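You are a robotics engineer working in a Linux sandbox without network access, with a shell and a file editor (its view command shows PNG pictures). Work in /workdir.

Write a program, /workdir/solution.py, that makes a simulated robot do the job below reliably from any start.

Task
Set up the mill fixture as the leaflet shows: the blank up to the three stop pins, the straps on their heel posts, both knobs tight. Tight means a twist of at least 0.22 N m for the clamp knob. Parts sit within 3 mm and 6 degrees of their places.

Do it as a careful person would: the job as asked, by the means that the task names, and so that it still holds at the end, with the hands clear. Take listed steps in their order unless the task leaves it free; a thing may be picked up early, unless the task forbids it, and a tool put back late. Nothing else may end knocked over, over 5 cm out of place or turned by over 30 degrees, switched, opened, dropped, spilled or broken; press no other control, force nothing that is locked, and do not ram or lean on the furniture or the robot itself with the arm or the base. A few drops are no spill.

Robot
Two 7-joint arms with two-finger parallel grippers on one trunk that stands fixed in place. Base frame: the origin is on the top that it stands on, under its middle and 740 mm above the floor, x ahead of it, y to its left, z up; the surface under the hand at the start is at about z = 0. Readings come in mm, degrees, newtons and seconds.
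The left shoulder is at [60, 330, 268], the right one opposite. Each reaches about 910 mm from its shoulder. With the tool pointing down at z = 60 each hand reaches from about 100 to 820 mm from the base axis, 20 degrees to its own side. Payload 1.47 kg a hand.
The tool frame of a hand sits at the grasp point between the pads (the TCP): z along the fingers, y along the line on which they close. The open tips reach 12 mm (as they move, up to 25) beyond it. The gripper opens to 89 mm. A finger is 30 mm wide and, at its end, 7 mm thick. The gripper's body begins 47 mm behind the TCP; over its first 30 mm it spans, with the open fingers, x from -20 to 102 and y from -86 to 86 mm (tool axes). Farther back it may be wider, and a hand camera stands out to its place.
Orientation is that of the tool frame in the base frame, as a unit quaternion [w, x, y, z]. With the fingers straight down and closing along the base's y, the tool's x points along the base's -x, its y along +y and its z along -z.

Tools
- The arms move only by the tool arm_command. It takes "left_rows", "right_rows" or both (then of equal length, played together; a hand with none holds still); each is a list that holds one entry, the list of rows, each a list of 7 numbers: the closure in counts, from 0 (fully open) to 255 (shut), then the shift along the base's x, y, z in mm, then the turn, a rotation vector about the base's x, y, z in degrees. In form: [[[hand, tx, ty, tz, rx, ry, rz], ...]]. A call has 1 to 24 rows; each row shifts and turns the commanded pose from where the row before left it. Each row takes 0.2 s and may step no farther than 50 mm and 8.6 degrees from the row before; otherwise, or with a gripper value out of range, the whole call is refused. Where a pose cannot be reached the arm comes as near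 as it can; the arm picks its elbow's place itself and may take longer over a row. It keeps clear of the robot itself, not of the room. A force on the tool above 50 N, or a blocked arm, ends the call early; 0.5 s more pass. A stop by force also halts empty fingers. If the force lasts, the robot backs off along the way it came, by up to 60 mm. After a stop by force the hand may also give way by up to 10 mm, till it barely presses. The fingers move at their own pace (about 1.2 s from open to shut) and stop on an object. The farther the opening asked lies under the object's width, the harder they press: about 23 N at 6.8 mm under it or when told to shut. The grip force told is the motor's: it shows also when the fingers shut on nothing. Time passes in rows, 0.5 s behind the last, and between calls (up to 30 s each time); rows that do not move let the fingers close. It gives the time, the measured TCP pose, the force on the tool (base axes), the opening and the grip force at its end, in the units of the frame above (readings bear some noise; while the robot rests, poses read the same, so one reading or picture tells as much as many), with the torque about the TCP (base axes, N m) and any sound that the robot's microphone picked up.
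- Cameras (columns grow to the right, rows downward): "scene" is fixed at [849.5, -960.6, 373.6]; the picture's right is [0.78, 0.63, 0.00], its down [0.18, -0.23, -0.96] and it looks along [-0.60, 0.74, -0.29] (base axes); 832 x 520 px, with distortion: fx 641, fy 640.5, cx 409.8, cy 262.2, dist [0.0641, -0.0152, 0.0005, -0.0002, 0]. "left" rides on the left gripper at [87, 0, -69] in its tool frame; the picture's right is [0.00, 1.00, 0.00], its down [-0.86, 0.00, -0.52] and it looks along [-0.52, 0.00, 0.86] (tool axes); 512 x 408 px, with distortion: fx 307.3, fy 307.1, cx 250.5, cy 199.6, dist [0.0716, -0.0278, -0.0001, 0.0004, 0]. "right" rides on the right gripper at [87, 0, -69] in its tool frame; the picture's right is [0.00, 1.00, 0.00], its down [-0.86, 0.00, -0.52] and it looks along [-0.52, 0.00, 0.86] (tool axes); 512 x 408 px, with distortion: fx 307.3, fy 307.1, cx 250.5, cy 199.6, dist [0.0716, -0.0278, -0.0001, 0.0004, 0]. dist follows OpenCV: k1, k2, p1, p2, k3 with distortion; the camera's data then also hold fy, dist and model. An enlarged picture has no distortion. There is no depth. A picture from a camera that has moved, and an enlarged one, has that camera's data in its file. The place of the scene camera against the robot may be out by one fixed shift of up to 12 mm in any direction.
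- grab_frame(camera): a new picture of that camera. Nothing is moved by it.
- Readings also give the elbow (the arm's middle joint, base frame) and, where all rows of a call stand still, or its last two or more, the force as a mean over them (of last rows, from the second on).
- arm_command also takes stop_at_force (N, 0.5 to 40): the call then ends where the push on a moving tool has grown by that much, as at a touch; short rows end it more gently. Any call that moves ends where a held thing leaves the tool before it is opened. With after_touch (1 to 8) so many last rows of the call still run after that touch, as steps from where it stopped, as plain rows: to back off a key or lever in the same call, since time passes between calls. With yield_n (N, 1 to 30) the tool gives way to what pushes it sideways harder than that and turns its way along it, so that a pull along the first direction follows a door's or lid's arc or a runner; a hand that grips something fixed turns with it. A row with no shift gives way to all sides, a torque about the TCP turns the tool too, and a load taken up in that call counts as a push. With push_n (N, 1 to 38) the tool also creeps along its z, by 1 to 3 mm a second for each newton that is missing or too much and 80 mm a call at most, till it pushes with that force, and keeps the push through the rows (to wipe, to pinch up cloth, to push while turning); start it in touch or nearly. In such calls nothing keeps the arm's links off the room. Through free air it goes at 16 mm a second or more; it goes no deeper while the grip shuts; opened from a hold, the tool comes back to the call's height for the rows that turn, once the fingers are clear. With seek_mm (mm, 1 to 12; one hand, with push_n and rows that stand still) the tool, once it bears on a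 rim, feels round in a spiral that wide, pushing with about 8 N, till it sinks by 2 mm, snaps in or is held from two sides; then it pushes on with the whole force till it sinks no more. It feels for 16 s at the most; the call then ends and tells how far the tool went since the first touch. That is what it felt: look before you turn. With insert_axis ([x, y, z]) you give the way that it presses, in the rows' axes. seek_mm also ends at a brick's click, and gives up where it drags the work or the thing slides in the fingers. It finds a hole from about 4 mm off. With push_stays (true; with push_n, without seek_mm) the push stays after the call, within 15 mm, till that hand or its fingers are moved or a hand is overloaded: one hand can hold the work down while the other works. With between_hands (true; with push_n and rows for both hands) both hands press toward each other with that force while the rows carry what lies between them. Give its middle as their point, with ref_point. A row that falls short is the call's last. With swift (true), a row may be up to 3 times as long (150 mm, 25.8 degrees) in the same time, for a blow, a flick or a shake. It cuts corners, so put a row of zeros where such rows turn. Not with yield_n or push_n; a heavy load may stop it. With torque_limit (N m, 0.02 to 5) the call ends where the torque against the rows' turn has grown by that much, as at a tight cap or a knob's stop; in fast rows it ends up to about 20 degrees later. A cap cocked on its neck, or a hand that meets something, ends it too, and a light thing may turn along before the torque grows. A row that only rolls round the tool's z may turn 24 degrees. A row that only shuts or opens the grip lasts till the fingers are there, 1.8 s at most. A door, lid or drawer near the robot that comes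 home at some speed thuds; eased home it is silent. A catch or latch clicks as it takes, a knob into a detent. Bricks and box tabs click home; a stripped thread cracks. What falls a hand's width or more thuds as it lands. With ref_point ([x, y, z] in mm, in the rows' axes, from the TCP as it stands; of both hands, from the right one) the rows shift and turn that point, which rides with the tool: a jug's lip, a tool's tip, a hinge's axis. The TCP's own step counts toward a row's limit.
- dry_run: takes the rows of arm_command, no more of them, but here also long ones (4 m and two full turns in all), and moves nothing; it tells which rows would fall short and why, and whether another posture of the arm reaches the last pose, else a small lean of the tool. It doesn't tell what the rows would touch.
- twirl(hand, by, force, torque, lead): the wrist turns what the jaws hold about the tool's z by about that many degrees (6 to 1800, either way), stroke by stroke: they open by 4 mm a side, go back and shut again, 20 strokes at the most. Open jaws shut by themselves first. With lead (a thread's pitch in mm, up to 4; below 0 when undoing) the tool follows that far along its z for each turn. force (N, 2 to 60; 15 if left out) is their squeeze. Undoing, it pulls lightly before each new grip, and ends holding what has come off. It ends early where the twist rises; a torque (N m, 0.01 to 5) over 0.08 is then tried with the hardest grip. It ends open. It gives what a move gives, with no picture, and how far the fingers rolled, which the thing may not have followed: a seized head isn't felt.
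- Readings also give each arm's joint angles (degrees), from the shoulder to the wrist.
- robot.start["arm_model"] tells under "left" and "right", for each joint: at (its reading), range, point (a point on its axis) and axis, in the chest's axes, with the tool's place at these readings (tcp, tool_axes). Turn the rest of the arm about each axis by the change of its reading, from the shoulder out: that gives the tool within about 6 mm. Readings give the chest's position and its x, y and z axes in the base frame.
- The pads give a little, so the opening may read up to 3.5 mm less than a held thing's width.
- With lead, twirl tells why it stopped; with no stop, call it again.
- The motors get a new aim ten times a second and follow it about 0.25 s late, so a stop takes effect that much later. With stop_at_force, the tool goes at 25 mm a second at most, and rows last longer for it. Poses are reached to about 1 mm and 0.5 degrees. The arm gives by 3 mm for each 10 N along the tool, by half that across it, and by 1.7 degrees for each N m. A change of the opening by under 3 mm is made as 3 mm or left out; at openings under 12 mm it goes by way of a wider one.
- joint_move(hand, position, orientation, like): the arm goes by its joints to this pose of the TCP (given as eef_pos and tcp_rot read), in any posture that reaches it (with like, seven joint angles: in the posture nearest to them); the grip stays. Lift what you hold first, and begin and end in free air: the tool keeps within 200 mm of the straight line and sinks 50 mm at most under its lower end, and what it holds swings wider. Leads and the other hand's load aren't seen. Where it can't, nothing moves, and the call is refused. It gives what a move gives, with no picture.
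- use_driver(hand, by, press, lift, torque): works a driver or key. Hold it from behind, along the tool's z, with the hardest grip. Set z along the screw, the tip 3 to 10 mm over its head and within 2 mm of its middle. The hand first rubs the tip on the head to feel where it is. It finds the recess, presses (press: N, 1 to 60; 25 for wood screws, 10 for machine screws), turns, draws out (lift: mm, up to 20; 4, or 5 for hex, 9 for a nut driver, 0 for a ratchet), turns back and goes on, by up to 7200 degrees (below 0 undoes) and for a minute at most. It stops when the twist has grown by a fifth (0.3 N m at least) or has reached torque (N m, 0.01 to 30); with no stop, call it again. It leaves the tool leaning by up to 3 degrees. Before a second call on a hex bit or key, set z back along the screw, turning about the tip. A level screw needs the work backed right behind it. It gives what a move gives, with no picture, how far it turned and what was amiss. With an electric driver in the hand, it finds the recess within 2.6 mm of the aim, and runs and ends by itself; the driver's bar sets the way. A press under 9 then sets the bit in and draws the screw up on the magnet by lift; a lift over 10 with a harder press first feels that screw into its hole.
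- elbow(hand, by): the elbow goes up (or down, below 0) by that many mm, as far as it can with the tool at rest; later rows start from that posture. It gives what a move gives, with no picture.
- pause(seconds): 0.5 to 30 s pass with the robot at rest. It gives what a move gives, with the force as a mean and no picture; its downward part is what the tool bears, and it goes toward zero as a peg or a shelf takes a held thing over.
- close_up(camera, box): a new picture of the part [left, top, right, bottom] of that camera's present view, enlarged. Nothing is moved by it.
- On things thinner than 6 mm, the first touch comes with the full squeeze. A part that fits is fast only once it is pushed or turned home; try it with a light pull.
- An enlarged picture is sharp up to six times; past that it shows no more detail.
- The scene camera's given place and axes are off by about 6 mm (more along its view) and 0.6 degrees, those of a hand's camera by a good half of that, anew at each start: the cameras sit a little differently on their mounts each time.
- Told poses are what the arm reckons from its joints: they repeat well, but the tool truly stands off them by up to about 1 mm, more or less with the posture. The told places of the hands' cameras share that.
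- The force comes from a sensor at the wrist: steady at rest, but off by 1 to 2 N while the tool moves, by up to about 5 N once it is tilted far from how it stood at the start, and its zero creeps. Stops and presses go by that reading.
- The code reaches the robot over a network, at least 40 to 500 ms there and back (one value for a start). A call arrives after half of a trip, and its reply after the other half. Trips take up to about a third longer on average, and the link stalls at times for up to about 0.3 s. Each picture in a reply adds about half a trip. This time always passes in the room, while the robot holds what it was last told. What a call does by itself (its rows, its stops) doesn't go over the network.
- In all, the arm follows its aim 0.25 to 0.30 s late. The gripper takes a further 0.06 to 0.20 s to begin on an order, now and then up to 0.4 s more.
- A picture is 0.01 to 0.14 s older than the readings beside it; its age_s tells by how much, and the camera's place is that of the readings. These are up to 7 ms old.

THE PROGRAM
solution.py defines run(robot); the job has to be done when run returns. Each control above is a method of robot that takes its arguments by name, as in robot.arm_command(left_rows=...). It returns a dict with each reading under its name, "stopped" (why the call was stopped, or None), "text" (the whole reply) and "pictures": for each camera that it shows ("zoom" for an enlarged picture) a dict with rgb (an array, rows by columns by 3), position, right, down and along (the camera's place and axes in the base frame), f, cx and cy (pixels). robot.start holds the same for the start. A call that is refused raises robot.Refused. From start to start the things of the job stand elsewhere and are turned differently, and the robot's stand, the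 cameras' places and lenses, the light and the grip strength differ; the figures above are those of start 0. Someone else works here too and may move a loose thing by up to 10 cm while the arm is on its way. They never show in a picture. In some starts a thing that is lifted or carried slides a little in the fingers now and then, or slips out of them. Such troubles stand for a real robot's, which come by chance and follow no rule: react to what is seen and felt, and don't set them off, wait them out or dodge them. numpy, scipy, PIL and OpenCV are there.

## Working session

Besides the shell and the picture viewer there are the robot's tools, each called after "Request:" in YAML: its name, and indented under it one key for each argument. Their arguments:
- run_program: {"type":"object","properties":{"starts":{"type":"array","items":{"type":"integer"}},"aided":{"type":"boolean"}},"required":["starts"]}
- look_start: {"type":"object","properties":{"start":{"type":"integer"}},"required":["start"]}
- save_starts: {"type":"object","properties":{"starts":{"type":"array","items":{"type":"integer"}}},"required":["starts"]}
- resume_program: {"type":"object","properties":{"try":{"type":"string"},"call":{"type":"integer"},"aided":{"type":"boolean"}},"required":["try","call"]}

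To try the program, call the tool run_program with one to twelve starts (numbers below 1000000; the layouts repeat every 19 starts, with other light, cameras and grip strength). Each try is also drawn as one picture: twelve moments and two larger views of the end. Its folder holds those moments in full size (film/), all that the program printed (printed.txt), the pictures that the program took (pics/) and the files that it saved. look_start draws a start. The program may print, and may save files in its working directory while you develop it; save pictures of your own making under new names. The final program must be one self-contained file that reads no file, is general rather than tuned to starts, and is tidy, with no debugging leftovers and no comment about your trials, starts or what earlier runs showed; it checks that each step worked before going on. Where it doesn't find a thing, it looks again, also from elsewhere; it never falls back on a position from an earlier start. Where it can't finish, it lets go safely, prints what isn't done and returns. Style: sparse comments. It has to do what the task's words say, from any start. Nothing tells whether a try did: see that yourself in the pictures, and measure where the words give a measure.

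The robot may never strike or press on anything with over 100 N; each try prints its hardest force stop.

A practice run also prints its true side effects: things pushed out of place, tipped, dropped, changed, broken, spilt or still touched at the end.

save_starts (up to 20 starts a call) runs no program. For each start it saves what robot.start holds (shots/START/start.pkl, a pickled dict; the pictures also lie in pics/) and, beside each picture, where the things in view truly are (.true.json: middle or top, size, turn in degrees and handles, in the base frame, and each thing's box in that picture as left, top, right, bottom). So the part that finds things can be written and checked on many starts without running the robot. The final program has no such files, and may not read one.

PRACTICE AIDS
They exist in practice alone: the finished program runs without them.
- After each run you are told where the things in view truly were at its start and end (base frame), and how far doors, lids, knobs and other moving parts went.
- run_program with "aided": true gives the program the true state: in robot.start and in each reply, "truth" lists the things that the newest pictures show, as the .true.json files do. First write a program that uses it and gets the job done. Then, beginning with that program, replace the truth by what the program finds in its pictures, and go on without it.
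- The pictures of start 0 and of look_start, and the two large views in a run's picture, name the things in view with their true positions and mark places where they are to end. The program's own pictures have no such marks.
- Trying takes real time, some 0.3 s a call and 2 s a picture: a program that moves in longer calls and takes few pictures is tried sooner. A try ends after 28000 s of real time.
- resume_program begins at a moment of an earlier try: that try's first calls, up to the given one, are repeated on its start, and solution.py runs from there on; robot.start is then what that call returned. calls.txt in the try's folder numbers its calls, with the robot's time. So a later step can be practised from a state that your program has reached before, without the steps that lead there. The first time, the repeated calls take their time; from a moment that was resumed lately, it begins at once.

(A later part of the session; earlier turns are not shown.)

```bash
cd /workdir; ls; wc -l src/*; cat solution.py | head -20; ls dev; ls tries 2>/dev/null | tail -20
```

```text
dev
pics
runs
shots
solution.py
src
start0
tmp
  165 src/10_geometry.py
  211 src/20_robot.py
  146 src/25_shapes.py
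  133 src/30_view.py
   75 src/35_finding.py
  146 src/40_arm.py
  277 src/50_bench.py
  170 src/60_planning.py
  171 src/70_handling.py
  184 src/80_job.py
 1678 total
QUICK=False; DROPS={57:['pin','knob'],58:['post','strap'],61:['blank','puck'],62:['pin','knob','knob'],65:['strap','post','puck'],66:['blank','pin','knob']}; exec(open('/workdir/dev/main.py').read())
__pycache__
build.py
dims.py
ed.py
ex.py
hooks.py
idtest.py
kin.py
lg.sh
load.py
main.py
offline.py
ovarm.py
plantest.py
probe1.py
probe2.py
quick.py
show.py
simplan.py
```

```bash
cd /workdir; cat src/10_geometry* src/20_robot*
```

```text
"""Sets up the mill fixture: stop pins, blank, heel posts, straps, knobs, height puck."""
from collections import namedtuple
from copy import copy
from itertools import chain, product

import cv2
import numpy as np
from scipy import ndimage
from scipy.sparse.csgraph import dijkstra
from scipy.spatial.transform import Rotation

X, Y, Z = np.eye(3)


class Trouble(Exception):
    """A step did not work out, and may be tried again."""


class Stuck(Exception):
    """The job cannot go on."""


# ---------------------------------------------------------------- geometry (mm, degrees, 4x4 poses)

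def turn(axis, degrees):
    return Rotation.from_rotvec(np.multiply.outer(np.radians(degrees), axis)).as_matrix()


def pose(position=(0, 0, 0), frame=None):
    T = np.eye(4)
    T[:3, 3] = position
    if frame is not None:
        T[:3, :3] = frame
    return T


def spin(axis, degrees):
    return pose(frame=turn(axis, degrees))


def flat(x, y, yaw=0.0, z=0.0):
    return pose((x, y, z), turn(Z, yaw))


def raised(T, height):
    return pose((0, 0, height)) @ T


def inverse(T):
    return np.linalg.inv(T)


def apply(T, points):
    return np.asarray(points, float) @ T[:3, :3].T + T[:3, 3]


def heading(T):
    return np.degrees(np.arctan2(T[1, 0], T[0, 0]))


def rotvec(frame):
    return Rotation.from_matrix(frame).as_rotvec(degrees=True)


def twist(six):
    return pose(six[:3], Rotation.from_rotvec(six[3:6], degrees=True).as_matrix())


def norm(v, **options):
    return np.linalg.norm(v, axis=-1, **options)


def apart(a, b):
    return norm(a[:2, 3] - b[:2, 3])


def lattice(*axes):
    return np.stack(np.meshgrid(*axes, indexing="ij"), -1).reshape(-1, len(axes)).astype(float)


def around(point, half):
    return point + lattice((-half, half), (-half, half), [0])


def disc(reach, step):
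    """Level shifts of up to that reach."""
    line = np.arange(-(reach // step), reach // step + 1) * step
    shifts = lattice(line, line, [0])
    return shifts[norm(shifts) <= reach + step / 2]


class Solid:
    """A rectangle with round corners, drawn out along its z: a box or a cylinder."""

    def __init__(self, T, half, corner=0.0, berth=18.0):
        self.T, self.half, self.corner, self.berth = T, np.array(half, float), corner, berth

    def at(self, T):
        return type(self)(T @ self.T, self.half, self.corner, self.berth)

    def shunned(self, berth):
        """The same solid, for a passing arm to keep that far from."""
        return type(self)(self.T, self.half, self.corner, berth)

    def distance(self, points):
        d = np.abs((points - self.T[:3, 3]) @ self.T[:3, :3]) - self.half
        a, b, up = d[..., 0] + self.corner, d[..., 1] + self.corner, d[..., 2]
        side = np.hypot(np.maximum(a, 0), np.maximum(b, 0)) + np.minimum(np.maximum(a, b), 0) - self.corner
        return np.hypot(np.maximum(side, 0), np.maximum(up, 0)) + np.minimum(np.maximum(side, up), 0)

    def hides(self, points, eye, grow=0.0):
        """Which of the points it hides from the eye."""
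        start = (points - self.T[:3, 3]) @ self.T[:3, :3]
        way = (eye - points) @ self.T[:3, :3] + 1e-9
        half = np.copysign(self.half + grow, way)
        first, last = ((-half - start) / way).max(-1), ((half - start) / way).min(-1)
        radius = norm(self.half[:2] - self.corner) + self.corner + grow
        square = np.sum(way[..., :2] ** 2, -1)
        middle = -np.sum(start[..., :2] * way[..., :2], -1) / square
        chord = np.sqrt(np.maximum(middle ** 2 + (radius ** 2 - np.sum(start[..., :2] ** 2, -1)) / square, 0))
        return np.maximum(np.maximum(first, middle - chord), 0) < np.minimum(np.minimum(last, middle + chord), 1)


class Limb(Solid):
    """A cylinder with round ends."""

    def distance(self, points):
        local = np.abs((points - self.T[:3, 3]) @ self.T[:3, :3])
        return norm(np.maximum(local - self.half + self.corner, 0)) - self.corner


def block(x0, x1, y0, y1, z0, z1):
    low, high = np.array([x0, y0, z0], float), np.array([x1, y1, z1], float)
    return Solid(pose((low + high) / 2), np.abs(high - low) / 2)


def rod(a, b, radius):
    a, b = np.array(a, float), np.array(b, float)
    frame = Rotation.align_vectors([b - a], [Z])[0].as_matrix()
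    return Solid(pose((a + b) / 2, frame), (radius, radius, norm(b - a) / 2), radius)


def limb(a, b, radius):
    core = rod(a, b, radius)
    return Limb(core.T, core.half + radius * Z, radius)


def pillar(radius, z0, z1, x=0.0, y=0.0):
    return Solid(pose((x, y, (z0 + z1) / 2)), (radius, radius, (z1 - z0) / 2), radius)


def hidden(solids, points, eye, grow=0.0):
    covered = np.zeros(points.shape[:-1], bool)
    for solid in solids:
        covered |= solid.hides(points, eye, grow)
    return covered


def nearest(solids, points):
    gap = np.full(points.shape[:-1], 1e3)
    for solid in solids:
        gap = np.minimum(gap, solid.distance(points))
    return gap


# ---------------------------------------------------------------- the robot's body

OPEN = 88.8
TABLE = block(-2000, 2000, -2000, 2000, -500, 0)
TRUNK = [rod((0, 0, 0), (0, 0, 45), 44), rod((0, 0, 45), (0, 0, 80), 40), block(-98, 58, -32, 32, 68, 108),
         rod((0, 0, 90), (-205, 0, 900), 22).shunned(55)]
SWEEP = np.array([1, 1, 0.8, 1, 0.6, 0.6, 0.25])
LENS = pose((86.8, 0, -69.2), np.array([[0, 1, 0], [-0.8558, 0, -0.5173], [-0.5173, 0, 0.8558]]).T)


def tool_frame(yaw, tilt=0.0):
    """Fingers down; a positive tilt raises the camera's side."""
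    return turn(Z, yaw) @ turn(Y, 180.0 + tilt)


def fingertip(width):
    """How far the tips reach beyond the TCP at this opening."""
    return np.sqrt(55.0 ** 2 - (width / 2 - 8.9) ** 2) - 30.0


def finger_solids(width):
    tip, w = fingertip(width), width / 2
    return [block(-15, 15, s * w, s * (w + thick), tip - far, tip - near) for s in (-1, 1)
            for thick, near, far in ((6.5, 0, 21), (12, 21, 42), (38, 42, 100))]


def hand_balls(width):
    """Rows of x, y, z and radius that cover the hand, in the tool's frame."""
    tip, w = fingertip(width), width / 2
    across = np.linspace(-15, 15, 5)
    groups = [(lattice(across, (-w - 7, -w, w, w + 7), (tip, tip - 9)), 0),
              (lattice((-11, 0, 11), (-w - 6, w + 6), (tip - 22, tip - 32)), 6.5),
              (lattice((-8, 8), (-w - 12, w + 12), (tip - 46,)), 12),
              (lattice((0,), (-w - 24, w + 24), (tip - 64,)), 23),
              (lattice((0,), (-26, 0, 26), (-76,)), 31),
              (lattice((0,), (-14, 14), (-110, -145, -180, -210)), 45),
              (lattice((-46,), (0,), (-100, -120)), 26),
              (lattice((96,), (0,), (-84,)), 26), (lattice((62,), (0,), (-108,)), 18)]
    return np.vstack([np.c_[points, np.full(len(points), radius)] for points, radius in groups])


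def hand_bottom(tool, width):
    balls = hand_balls(width)
    return (apply(tool, balls[:, :3])[:, 2] - balls[:, 3]).min()


def berths(solids):
    """How far a passing arm keeps from each of the solids, and last from itself."""
    return np.array([solid.berth for solid in solids] + [30.0])


class Chain:
    """Kinematics of one arm, for many postures at once."""

    def __init__(self, model, chest):
        self.at = np.array(model["at"], float)
        self.low, self.high = np.array(model["range"], float).T
        self.points = np.array(model["point"], float) + chest
        self.axes = np.array(model["axis"], float) / norm(model["axis"], keepdims=True)
        self.tcp = np.array(model["tcp"], float) + chest
        self.frame = Rotation.from_matrix(np.array(model["tool_axes"], float).T).as_matrix()
        self.shoulder = self.points[0]
        foot = self.shoulder[:2]
        self.column = [pillar(74, 0, 170, *foot).shunned(30), pillar(54, 170, 315, *foot).shunned(45),
                       block(-95, 0, -25, 25, 0, 65).at(flat(*foot))]

    def forward(self, q):
        q = np.atleast_2d(q)
        T = np.tile(np.eye(4), (len(q), 1, 1))
        R, t = T[:, :3, :3].copy(), np.zeros((len(q), 3))
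        points, axes = np.empty((2, len(q), 7, 3))
        for j in range(7):
            axes[:, j], points[:, j] = R @ self.axes[j], R @ self.points[j] + t
            R = R @ turn(self.axes[j], q[:, j] - self.at[j])
            t = points[:, j] - R @ self.points[j]
        T[:, :3, :3], T[:, :3, 3] = R @ self.frame, R @ self.tcp + t
        return T, points, axes

    def solve(self, goals, q, steps=25):
        """Joint angles near q for each goal, and which of them reach it well inside the joints' ranges."""
        q = np.array(q, float)
        weight = np.array([1, 1, 0.3, 1, 1, 1, 1])
        for _ in range(steps):
            T, points, axes = self.forward(q)
            miss = np.c_[(goals[:, :3, 3] - T[:, :3, 3]) / 300,
                         np.radians(rotvec(goals[:, :3, :3] @ T[:, :3, :3].transpose(0, 2, 1)))]
            Jt = np.concatenate([np.cross(axes, T[:, None, :3, 3] - points) / 300, axes], 2) * weight[:, None]
            step = (Jt @ np.linalg.solve(Jt.transpose(0, 2, 1) @ Jt + 5e-4 * np.eye(6), miss[..., None]))[..., 0]
            q += np.degrees(step * weight * np.minimum(1, 0.5 / (np.abs(step).max(1, keepdims=True) + 1e-9)))
            q[:, 6] = (q[:, 6] + 180) % 360 - 180
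            q[:, :6] = np.clip(q[:, :6], self.low[:6], self.high[:6])
        inside = ((q > self.low + 7) & (q < self.high - 7)).all(1) & (q[:, 3] > 38)
        return q, inside & (norm(miss) < 2e-3)

    def postures(self, goals):
        """All postures found for the goals: the goal's index and the joint angles."""
        wrist = goals[:, :3, 3] - 247 * goals[:, :3, 2] - self.shoulder
        bearing = np.degrees(np.arctan2(wrist[:, 1], wrist[:, 0])) * self.axes[0, 2]
        near = np.flatnonzero(norm(wrist[:, :2]) < 330)
        index = [np.flatnonzero(norm(wrist) < 730), near, near]
        seeds = [(0, 10, 0, 115, 0, 60, 0), (-25, -10, 0, 150, 120, -30, 0), (25, -10, 0, 150, -120, -30, 0)]
        q = np.vstack([np.add(seed, np.outer(bearing[i], np.eye(7)[0])) for seed, i in zip(seeds, index)])
        index = np.concatenate(index)
        if not len(index):
            return index, q
        q, reached = self.solve(goals[index], q)
        return index[reached], q[reached]

    def bones(self, q):
        """The links as lines with a radius: three of the shoulder, three round the elbow, two of the wrist."""
        T, points, axes = self.forward(q)
        shoulder, elbow, wrist = points[:, 1], points[:, 3], points[:, 5]
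        inward, at_elbow, at_wrist = (axes[:, j] * self.axes[0, 2] for j in (1, 3, 5))
        up, on = (axes[:, j] * np.sign(np.sum(axes[:, j] * way, 1, keepdims=True))
                  for j, way in ((2, elbow - shoulder), (4, wrist - elbow)))
        return T, [(shoulder, shoulder + 75 * inward, 50),
                   (shoulder + 75 * inward, shoulder + 75 * inward + 115 * up, 50),
                   (shoulder + 115 * up, shoulder + 285 * up, 53),
                   (elbow + 25 * at_elbow, elbow - 70 * at_elbow, 53),
                   (elbow - 70 * at_elbow, wrist - 275 * on - 70 * at_elbow, 50),
                   (wrist - 275 * on, wrist - 150 * on, 48),
                   (wrist - 130 * on - 50 * at_wrist, wrist - 50 * at_wrist, 36),
                   (wrist, T[:, :3, 3] - 247 * T[:, :3, 2], 48)]

    def solids(self, q, width=OPEN):
        T, bones = self.bones(q)
        hand = [limb((0, 0, -247), (0, 0, -110), 58), Solid(pose((25, 0, -100)), (97, 40, 46), 25),
                Solid(pose((0, 0, -42)), (31, max(width / 2 + 47, 57), 67), 20)]
        links = [limb(a[0], b[0], radius) for a, b, radius in bones] + [solid.at(T[0]) for solid in hand]
        return [link.shunned(50) for link in links]

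    def gaps(self, q, balls, solids):
        """Each posture's gap to each of the solids, and last to the arm itself."""
        T, bones = self.bones(q)
        hand = np.einsum("nij,kj->nki", T[:, :3, :3], balls[:, :3]) + T[:, None, :3, 3]
        points = np.hstack([np.linspace(a, b, 4, axis=1) for a, b, _ in bones] + [hand])
        radii = np.r_[np.repeat([radius for *_, radius in bones], 4), balls[:, 3]]
        own = (nearest(self.column, points[:, 24:]) - radii[24:]).min(1)
        far = np.r_[np.zeros(32, bool), balls[:, 2] > -130]
        for k, which in ((0, np.s_[24:]), (1, np.s_[24:]), (2, np.s_[28:]), (5, far), (6, far)):
            a, b, radius = bones[k]
            arms, line = points[:, which] - a[:, None], (b - a)[:, None]
            along = np.clip(np.sum(arms * line, 2, keepdims=True) / norm(line, keepdims=True) ** 2, 0, 1)
            own = np.minimum(own, (norm(arms - along * line) - radii[which]).min(1) - radius)
        return np.stack([(solid.distance(points) - radii).min(1) for solid in solids] + [own], 1)

    def clearance(self, q, balls, solids):
        return self.gaps(q, balls, solids).min(1)

    def crowding(self, q, balls, solids):
        """How far each posture comes inside the berths of the solids."""
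        return (berths(solids) - self.gaps(q, balls, solids)).max(1)

    def waypoints(self, start, goal, count):
        """Postures that a way round may lead through: near the straight one, and folded ones."""
        random = np.random.default_rng(0)
        q = start + random.uniform(0, 1, (count, 1)) * (goal - start)
        spread = random.choice((4, 10, 20), (count, 1))
        q += spread * (random.normal(0, (1, 1, 0.4, 1, 0.6, 0.6, 2), q.shape) + (0, -0.6, 0, -0.2, 0, 0.8, 0))
        folded = q[::2]
        folded[:, [1, 3, 6]] = random.uniform((-75, 115, -160), (-10, 165, 160), (len(folded), 3))
        folded[:, 5] = 180 - folded[:, 1] - folded[:, 3] - random.uniform(-10, 25, len(folded))
        folded[:, [2, 4]] *= random.uniform(0, 1, (len(folded), 1))
        return np.clip(q, np.maximum(self.low + 8, (-180, -180, -180, 45, -180, -180, -180)), self.high - 8)

    def route(self, start, goal, balls, solids):
        """Postures to pass on the way to the goal, or None."""
        ends = self.gaps(np.array([start, goal]), balls, solids)
        if ends[1].min() < 0:
            return None

        def free(a, b):
            return (self.gaps(np.linspace(a, b, int(norm((b - a) * SWEEP) / 2) + 3), balls, solids) > need).all()

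        for share, count in ((1, 300), (0.5, 1200)):
            need = np.minimum(share * berths(solids), ends.min(0) - 1.5)
            if free(start, goal):
                return [goal]
            nodes = self.waypoints(start, goal, count)
            nodes = np.vstack([start, goal, nodes[(self.gaps(nodes, balls, solids) > need + 3).all(1)]])
            path = shortest(nodes, norm((nodes[:, None] - nodes) * SWEEP), free)
            if path:
                return path
        return None


def shortest(nodes, lengths, free):
    """The nodes to pass from the first one to the second, by free steps; or None."""
    near = lengths.argsort(1).argsort(1) < 20
    near[:2] = lengths[:2].argsort(1).argsort(1) < 60
    costs, checked = np.where(near | near.T, lengths ** 1.5, 0), set()
    while len(checked) < 300:
        following = dijkstra(costs, indices=1, return_predecessors=True)[1]
        path = [0]
        while following[path[-1]] >= 0:
            path.append(following[path[-1]])
        if path[-1] != 1:
            return None
        for a, b in set(zip(path, path[1:])) - checked:
            checked.add((a, b))
            if not free(nodes[a], nodes[b]):
                costs[a, b] = costs[b, a] = 0
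        if costs[path[:-1], path[1:]].all():
            kept = [0]
            while kept[-1] < len(path) - 1:
                kept.append(next(k for k in range(len(path) - 1, 0, -1)
                                 if k == kept[-1] + 1 or free(nodes[path[kept[-1]]], nodes[path[k]])))
            return [nodes[path[k]] for k in kept[1:]]
    return None
```

```bash
cd /workdir; cat src/25_shapes* src/30_view* src/35_finding*
```

```text
# ---------------------------------------------------------------- the things of the job

def circle(radius=0.0, x=0.0, y=0.0, lobes=0.0):
    """An outline: points and outward normals."""
    angles = np.arange(0, 360, 4.0)
    normals = turn(Z, angles) @ X
    points = normals * (radius + lobes * np.cos(np.radians(5 * angles)))[:, None] + (x, y, 0)
    if lobes:
        normals = np.cross(np.roll(points, -1, 0) - np.roll(points, 1, 0), Z)
    return points, normals / norm(normals, keepdims=True)


def oblong(length, width, corner):
    ends = np.array([(1, 1, 0), (-1, 1, 0), (-1, -1, 0), (1, -1, 0)]) * (length / 2 - corner, width / 2 - corner, 0)
    points, normals = [], []
    for k in range(4):
        side = np.linspace(ends[k], ends[(k + 1) % 4], 40)[1:-1]
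        normals.append(turn(Z, 90 * k + np.r_[0:91:15, np.full(38, 90)]) @ X)
        points.append(np.vstack([np.tile(ends[k], (7, 1)), side]) + corner * normals[-1])
    return np.vstack(points), np.vstack(normals)


class Shape:
    """Solids that fill a thing, and its skins: an outline each, with its growth and height at every edge."""

    def __init__(self, solids, skins):
        self.solids = solids
        self.skins = [(points + np.array(levels)[:, :1, None] * normals + np.array(levels)[:, 1:, None] * Z, normals)
                      for (points, normals), *levels in skins]
        self.points = np.vstack([rings.reshape(-1, 3) for rings, _ in self.skins])
        self.middle = self.points[:, 2].max() / 2 * Z
        self.radius = norm(self.points - self.middle).max()

    def at(self, T):
        return [solid.at(T) for solid in self.solids]

    def edges(self, T, view, count, screens=()):
        """About that many points on the edges that the view shows, in its own frame, and their normals there."""
        eye = apply(inverse(T), view.eye)
        pieces = []
        for rings, normals in self.skins:
            pieces += [(ring, (np.roll(ring, -1, 0) - np.roll(ring, 1, 0)) / 2) for ring in rings]
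            for lower, upper in zip(rings, rings[1:]):
                facing = np.sum(np.cross(np.cross(Z, normals), upper - lower) * (eye - lower), 1)
                for k in np.flatnonzero((facing > 0) != (np.roll(facing, 1) > 0)):
                    k -= abs(facing[k - 1]) < abs(facing[k])
                    if upper[k, 2] - lower[k, 2] > 2:
                        pieces.append((np.linspace(lower[k], upper[k], 30), np.tile((upper[k] - lower[k]) / 30, (30, 1))))
        points, steps = (np.vstack(column) for column in zip(*pieces))
        pixels = view.project(apply(T, points))
        along = view.project(apply(T, points + steps)) - pixels
        seen = view.holds(pixels) & ~hidden(self.solids, points, eye, -0.12)
        points, along = points[seen], along[seen]
        length = np.cumsum(norm(along))
        keep = np.unique(np.searchsorted(length, (np.arange(count) + 0.5) / count * length[-1])) if len(length) else []
        points, along = points[keep], along[keep]
        seen = ~hidden([*view.fingers, *screens], apply(T, points), view.eye, -0.3)
        return points[seen], (along / norm(along, keepdims=True))[seen, ::-1] * (1, -1)


DECK = 20.0
PIN_HOLES = [(-47.3, 0.0), (-22.0, 27.3), (22.0, 27.3)]
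POST_HOLES = [(-91.0, 0.0), (91.0, 0.0)]
STUDS = [(-64.0, 0.0), (64.0, 0.0)]
STUD_TOP = 66.0
POCKET = (36.0, -42.0)

PLATE = Shape([block(-120, 120, -60, 60, 0, DECK)] + [pillar(3.9, DECK, STUD_TOP, *at) for at in STUDS],
              [(oblong(240, 120, 3), (0, 0), (0, DECK))]
              + [(circle(r, *at), (0, DECK + 0.15)) for r, at in product((5.3, 8.15), PIN_HOLES)]
              + [(circle(r, *at), (0, DECK + 0.15)) for r, at in product((6.3, 10.1), POST_HOLES)]
              + [(circle(r, *POCKET), (0, DECK + 0.15)) for r in (13.45, 16)]
              + [(circle(6.9, *at), (0, DECK + 0.15)) for at in product((-106, 106), (-46, 46))]
              + [(circle(0, *at), (3.9, DECK + 2), (3.9, STUD_TOP - 1.2), (2.7, STUD_TOP)) for at in STUDS])
PIN = Shape([pillar(3.9, 0, 13), pillar(7, 13, 30), pillar(6, 30, 31)],
            [(circle(), (2.7, 0), (3.9, 1.2), (3.9, 13), (7, 13), (7, 30), (6, 31))])
POST = Shape([pillar(4.9, 0, 13), pillar(9, 13, 37.4), pillar(3.5, 37.4, 44.8), pillar(2.3, 44.8, 46)],
             [(circle(), (3.7, 0), (4.9, 1.2), (4.9, 13), (9, 13), (9, 37.4), (3.5, 38), (3.5, 44.8), (2.3, 46))])
BLANK = Shape([block(-40, 40, -20, 20, 0, 25)], [(oblong(80, 40, 0.6), (0, 0), (0, 25))])
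STRAP = Shape([Solid(pose(5 * Z), (36, 12, 5), 3)],
              [(oblong(72, 24, 3), (0, 0.3), (0, 10)), (circle(4.6, -2), (0, 10)), (circle(4.1, 25), (0, 10))])
KNOB = Shape([pillar(9, 0, 11), pillar(14, 11, 22)] + [pillar(5.5, 11, 22, *at) for at in circle(13.2)[0][::18, :2]],
             [(circle(), (9, 0.5), (9, 11)), (circle(16.4, lobes=2.33), (0, 11), (0, 22.1), (-1, 23)),
              (circle(4.35), (0, 23))])
PUCK = Shape([pillar(12, 0, 35), pillar(9, 35, 38)], [(circle(), (12, 1), (12, 35), (9, 38))])
RACK_HOLES = [(x, 0.0) for x in range(-80, 81, 40)]
RACK = Shape([block(-100, 100, -30, 30, 0, 22)],
             [(oblong(200, 60, 2), (0, 0), (0, 22))] + [(circle(5, *at), (0, 22)) for at in RACK_HOLES])
SHEET = Shape([block(-210, 210, -151, 151, -8, 0)], [(oblong(420, 302, 0.1), (0, 0))])
LEAN = pose(1.5 * Z) @ spin(X, 60) @ pose(151 * Y)
EASEL = block(-210, 210, 110, 195, 0, 170)


def rests(shape, *ways):
    """The poses that a shape lies in on a level top: each way is a frame and the step of its yaws."""
    poses = []
    for frame, yaws in ways:
        middle, lowest = frame @ shape.middle, 0.0 if frame is UP else (shape.points @ frame[2]).min()
        poses += [spin(Z, yaw) @ pose((-middle[0], -middle[1], -lowest), frame) for yaw in yaws]
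    return poses


UP, OVER, LYING, ON_EDGE = np.eye(3), turn(X, 180), turn(Y, -90), turn(X, 90)
ROUND = range(0, 360, 10)

# tint, spot: its colour against the wood's and the size of that patch; shank: how deep it stands in a hole;
# turns: the yaws that leave it alike; pinches: axis, width and place (along, up) of each grip
Kind = namedtuple("Kind", "name count shape tint spot shank rests turns pinches")
ANY = range(0, 360, 15)
KINDS = [
    Kind("rack", 1, RACK, (-0.29, 0.0), 22, 0, rests(RACK, (UP, range(0, 180, 3))), [0], []),
    Kind("knob", 2, KNOB, (-0.67, -0.95), 10, 0,
         rests(KNOB, (UP, range(0, 72, 8)), (OVER, range(0, 72, 8)), (LYING, ROUND), (turn(Y, -59), ROUND)),
         range(0, 360, 72), [(Y, 35.6, 0, 18)]),
    Kind("strap", 2, STRAP, (1.0, -0.36), 12, 0, rests(STRAP, (UP, range(0, 360, 5)), (ON_EDGE, range(0, 360, 5))),
         [0], [(Y, 24, 0, 7), (Y, 24, 24, 7), (Y, 24, -24, 7), (Z, 10, 0, 5), (X, 72, 0, 7)]),
    Kind("puck", 1, PUCK, (0.33, 0.5), 8, 0, rests(PUCK, (UP, [0]), (LYING, ROUND)), ANY, [(Y, 24, 0, 27)]),
    Kind("blank", 1, BLANK, (0.3, -0.04), 15, 0, rests(BLANK, (UP, range(0, 180, 4)), (ON_EDGE, range(0, 180, 4))),
         [0, 180], [(Y, 40, 0, 12.5), (Y, 40, 22, 12.5), (Y, 40, -22, 12.5), (Z, 25, 0, 12.5), (X, 80, 0, 12.5)]),
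    Kind("post", 2, POST, (-0.43, 0.19), 6, 13, rests(POST, (UP, [0]), (LYING, ROUND)), ANY, [(Y, 18, 0, 27)]),
    Kind("pin", 3, PIN, (0.33, -0.05), 4.5, 13, rests(PIN, (UP, [0]), (OVER, [0]), (LYING, ROUND)), ANY, [(Y, 14, 0, 24)])]
KIND = {kind.name: kind for kind in KINDS}

# T: the part's pose on the plate; start: where it is let go, against that; entry: how far above there it may touch
Seat = namedtuple("Seat", "name kind T entry start", defaults=[pose()])
SEATS = [Seat(f"stop pin {n}", KIND["pin"], flat(*at, z=DECK - 13), 13) for n, at in enumerate(PIN_HOLES, 1)]
SEATS += [Seat("blank", KIND["blank"], flat(-0.3, 0.3, z=DECK), 0, flat(3, -13))]
SEATS += [Seat(f"heel post {n}", KIND["post"], flat(*at, z=DECK - 13), 13) for n, at in enumerate(POST_HOLES, 1)]
SEATS += [Seat(f"strap {n}", KIND["strap"], flat(u, 0, yaw, DECK + 25), 21) for n, u, yaw in ((1, -66, 180), (2, 66, 0))]
SEATS += [Seat(f"knob {n}", KIND["knob"], flat(*at, z=DECK + 35), 3, pose(8 * Z)) for n, at in enumerate(STUDS[::-1], 1)]
SEATS += [Seat("height puck", KIND["puck"], flat(*POCKET, z=DECK - 16), 16)]


class Part:
    def __init__(self, kind, T):
        self.kind, self.T, self.seat = kind, T, None

    @property
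    def middle(self):
        return apply(self.T, self.kind.shape.middle)

    @property
    def solids(self):
        return self.kind.shape.at(self.T)


# ---------------------------------------------------------------- pictures

FAINT = 0.012


class View:
    """An enlarged picture of a hand camera, with the camera's pose and the fingers that hide part of it."""

    def __init__(self, picture, lens_error, width):
        self.rgb = np.asarray(picture["rgb"], np.float32)
        self.f, self.centre = picture["f"], np.array([picture["cx"], picture["cy"]])
        self.size = np.array(self.rgb.shape[1::-1])
        self.told = pose(picture["position"], np.array([picture[k] for k in ("right", "down", "along")]).T)
        self.tool = self.told @ inverse(LENS)
        self.fingers = [s.at(self.tool) for s in finger_solids(width)]
        self.T = self.told @ twist(lens_error)
        self.eye = self.T[:3, 3]
        smooth = cv2.GaussianBlur(np.log(self.rgb + 20), (0, 0), 0.9)
        slopes = np.array([cv2.Scharr(smooth, -1, *order, scale=1 / 32) for order in ((1, 0), (0, 1))])
        soft = np.array([cv2.GaussianBlur(slope, (0, 0), 3) for slope in slopes])
        ramp = (slopes * soft).sum((0, 3)) / ((slopes ** 2).sum((0, 3)) + 1e-9)
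        self.slopes = slopes * np.clip(2 - 2 * ramp, 0, 1)[..., None]

    def pixels(self, local):
        return self.centre + self.f * local[..., :2] / np.maximum(local[..., 2:], 1.0)

    def project(self, points):
        return self.pixels((np.asarray(points, float) - self.eye) @ self.T[:3, :3])

    def ground(self, pixels, z):
        """Where the pixels' rays meet the level z."""
        rays = np.c_[(np.reshape(pixels, (-1, 2)) - self.centre) / self.f, np.ones(np.size(pixels) // 2)]
        rays = rays @ self.T[:3, :3].T
        return self.eye + rays * (z - self.eye[2]) / np.minimum(rays[:, 2:], -1e-3)

    def holds(self, pixels, border=2):
        return ((pixels > border) & (pixels < self.size - 1 - border)).all(-1)

    def scale(self, point):
        """Pixels per mm at a point."""
        return self.f / max(np.dot(point - self.eye, self.T[:3, 2]), 1.0)

    def lines(self, blur):
        """Direction (as a doubled angle) and sureness of the sharp edges, spread over about that many pixels."""
        across, down = self.slopes
        field = np.dstack([(across ** 2 - down ** 2).mean(2), 2 * (across * down).mean(2)])
        field /= (across ** 2 + down ** 2).mean(2)[..., None] + FAINT ** 2
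        return (cv2.GaussianBlur(field, (0, 0), blur) - cv2.GaussianBlur(field, (0, 0), 2 * blur + 4)) * np.hypot(1.3, 0.6 * blur)

    def crossings(self, pixels, normals, reach):
        """Offset and sureness of the edges met within reach along each normal."""
        offsets = np.arange(-reach - 1, reach + 1.1, 0.75)
        across, down = (sample(slope, pixels[:, None] + offsets[:, None] * normals[:, None]) for slope in self.slopes)
        rise = norm(across * normals[:, :1, None] + down * normals[:, 1:, None]) / np.sqrt(3)
        steep = (across ** 2 + down ** 2).mean(2)
        before, here, after = rise[:, :-2], rise[:, 1:-1], rise[:, 2:]
        peak = (here > before) & (here >= after)
        shift = peak * 0.375 * (after - before) / np.maximum(2 * here - before - after, 1e-9)
        return offsets[1:-1] + shift, peak * (here ** 2 / (steep[:, 1:-1] + FAINT ** 2)) ** 2


def sample(image, pixels):
    """The image's values at pixel places of any shape."""
    places = np.asarray(pixels, np.float32).reshape(-1, 2)
    rows = len(places) // 1024 + 1
    values = cv2.remap(image, np.resize(places, (rows, 1024, 2)), None, cv2.INTER_LINEAR)
    return values.reshape(-1, *image.shape[2:])[:len(places)].reshape(*np.shape(pixels)[:-1], *image.shape[2:])


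def match(view, shape, poses, shifts, blur, screens=(), count=90):
    """Tries each pose with each shift; gives score and pose of the likely ones, the best first."""
    field = view.lines(max(blur * view.scale(poses[0][:3, 3]), 0.6)).astype(np.float32)
    moves = (shifts @ view.T[:3, :3]).astype(np.float32)
    found = []
    for T in poses:
        points, normals = shape.edges(T, view, count, screens)
        if len(points) > count / 4:
            local = apply(inverse(view.T) @ T, points).astype(np.float32) + moves[:, None]
            doubled = np.c_[normals[:, 0] ** 2 - normals[:, 1] ** 2, 2 * normals.prod(1)]
            scores = sample(field, view.pixels(local)).reshape(len(moves), -1) @ doubled.ravel()
            for _ in range(3):
                best = shifts[scores.argmax()]
                found.append((scores.max() / np.sqrt(count * len(points)), pose(best) @ T))
                scores[norm(shifts - best) < 3 * blur] = 0
    return sorted(found, key=lambda entry: -entry[0])


def align(views, shape, place, freedom, reach, screens=(), count=200):
    """Fits the numbers x, each about as free as told, so that place(x, view) lies on the edges in the views.

    Gives x and the share of the shape's edges that were found."""
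    freedom = np.array(freedom, float)
    x = np.zeros(len(freedom))
    for spread in (reach, reach / 3, 0):
        rows = []
        for view in views:
            T = place(x, view)
            points, normals = shape.edges(T, view, count, screens)
            pixels = view.project(apply(T, points))
            moved = [view.project(apply(place(x + step, view), points)) - pixels for step in np.diag(freedom / 100)]
            wide = max(spread * view.scale(apply(T, shape.middle)), 1.6)
            rows.append((100 * np.einsum("kni,ni->nk", moved, normals), *view.crossings(pixels, normals, 2 * wide), wide))
        if sum(len(row[0]) for row in rows) < count / 6:
            return x, 0.0
        step = np.zeros(len(x))
        for narrow in np.geomspace(1, 0.4, 8):
            A, b = np.eye(len(x)), -x / np.maximum(freedom, 1e-9)
            for slope, offsets, sure, wide in rows:
                weights = sure * np.exp(-0.5 * ((offsets - (slope @ step)[:, None]) / (wide * narrow)) ** 2)
                weights /= (weights.sum(1, keepdims=True) + 0.15) * (wide * narrow) ** 2
                A += slope.T @ (slope * weights.sum(1, keepdims=True))
                b += slope.T @ (weights * offsets).sum(1)
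            step = np.linalg.solve(A, b)
        x += step * freedom
    hits = [(sure * np.exp(-0.5 * ((offsets - (slope @ step)[:, None]) / 1.3) ** 4)).max(1)
            for slope, offsets, sure, _ in rows]
    return x, np.concatenate(hits).mean()


def settle(views, shape, T, freedom=(5, 5, 0, 0, 0, 5), reach=2.0, screens=(), axes=np.eye(3)):
    """The pose near T that fits the views, free to shift along and turn about the axes, and how well it fits."""
    pivot = pose(apply(T, shape.middle), axes)
    rest = inverse(pivot) @ T
    x, quality = align(views, shape, lambda x, view: pivot @ twist(x) @ rest, freedom, reach, screens)
    return pivot @ twist(x) @ rest, quality


def locate(view, shape, poses, shifts, freedom, screens=(), axes=np.eye(3)):
    """The best fit among the poses and shifts in a close view, and its quality."""
    fits = [settle([view], shape, T, freedom, 1.2, screens, axes) for _, T in match(view, shape, poses, shifts, 0.5, screens)[:6]]
    return max(fits, key=lambda fit: fit[1], default=(poses[0], 0.0))


def find_plate(view):
    """The plate's pose from a wide picture, or None."""
    cells = lattice(np.arange(-100, 900, 8), np.arange(-700, 700, 8), [DECK]).reshape(125, 175, 3)
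    pixels = view.project(cells)
    seen = view.holds(pixels) & ~hidden(view.fingers, cells, view.eye, 4)
    light = sample(view.rgb.max(2), pixels)
    dark = ndimage.uniform_filter((seen & (light < 0.55 * np.median(light[seen]))).astype(float), 13)
    for _ in range(4):
        at = cells[np.unravel_index(dark.argmax(), dark.shape)]
        dark[norm(cells - at) < 130] = 0
        found = match(view, PLATE, [flat(*at[:2], yaw) for yaw in range(0, 360, 4)], disc(80, 4), 2.5, count=120)
        if found and found[0][0] > 0.45:
            T, quality = settle([view], PLATE, found[0][1], (5, 5, 3, 0.3, 0.3, 5), 4)
            if quality > 0.7:
                return flat(*T[:2, 3], heading(T))
    return None


def find_leaflet(view, plate):
    """The pose of the leaflet's lower edge, behind the plate, or None."""
    poses = [plate @ flat(0, 180, yaw) @ LEAN for yaw in range(-24, 25, 2)]
    found = match(view, SHEET, poses, disc(230, 5), 4, count=120)
    if found and found[0][0] > 0.3:
        T, quality = settle([view], SHEET, found[0][1], (10, 10, 3, 0.3, 0.3, 2), 8)
        if quality > 0.8:
            T = T @ inverse(LEAN)
            return flat(*T[:2, 3], heading(T))
    return None


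def freedom(kind, T):
    """How a part that rests at T may be out: along the top, and in yaw unless that makes no difference."""
    return 3, 3, 0, 0, 0, 0 if len(kind.turns) > 12 and abs(T[2, 2]) > 0.9 else 4


def chroma(rgb):
    red, green, blue = np.moveaxis(np.log(rgb + 4), -1, 0)
    return np.stack([blue - red, 2 * green - red - blue], -1)


def likeness(tints, tint):
    """About 1 where the colours stand off the wood's as that tint does, and 0 for wood and other colours."""
    along, aside = tints @ tint / np.dot(tint, tint), tints @ (tint[1], -tint[0]) / np.dot(tint, tint)
    return np.clip(np.minimum(along, np.maximum(2.8 - along, 0)) - np.maximum(np.abs(aside) - 0.25, 0), 0, 1)


def tints(view, known, plate):
    """The colours of every second pixel against the wood's, nil for known things and the plate; and the wood's own."""
    ground = view.ground(lattice(*[np.arange(0, side, 2) for side in view.size[::-1]])[:, ::-1], 0)
    rgb = cv2.GaussianBlur(view.rgb, (0, 0), 1.2)[::2, ::2]
    mask = (hidden(known, ground, view.eye, 3) | hidden(view.fingers, ground, view.eye, 1.5)).reshape(rgb.shape[:2])
    steel = plate.hides(ground, view.eye, 3).reshape(mask.shape)
    bare = rgb[~(mask | steel)] if not (mask | steel).all() else rgb.reshape(-1, 3)
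    wood = np.median(chroma(bare), 0)
    mask |= steel & (rgb.max(2) < 0.45 * np.median(bare.max(1)))
    return (chroma(rgb) - wood) * ~mask[..., None], wood


def spots(view, kind, colours):
    """The points at which patches of a kind's colour and size lie, the plainest first."""
    alike = likeness(colours, kind.tint)
    size = kind.spot * view.f / view.eye[2] / 2
    patch = ndimage.gaussian_filter(alike, size) - ndimage.gaussian_filter(alike, 3 * size)
    peaks = np.argwhere((patch == ndimage.maximum_filter(patch, int(4 * size) + 1)) & (patch > 0.12))
    return list(view.ground(2.0 * peaks[np.argsort(-patch[tuple(peaks.T)]), ::-1], kind.shape.middle[2]))


def coloured(view, kind, T, wood):
    """Whether a fair share of the part at T has its kind's colour."""
    inside = kind.shape.middle + np.multiply.outer((0.5, 0.8), kind.shape.points[::7] - kind.shape.middle)
    pixels = view.project(apply(T, inside.reshape(-1, 3)))
    colours = chroma(sample(cv2.GaussianBlur(view.rgb, (0, 0), 2.5), pixels)) - wood
    return np.percentile(likeness(colours, kind.tint) * view.holds(pixels), 88) > 0.45
```

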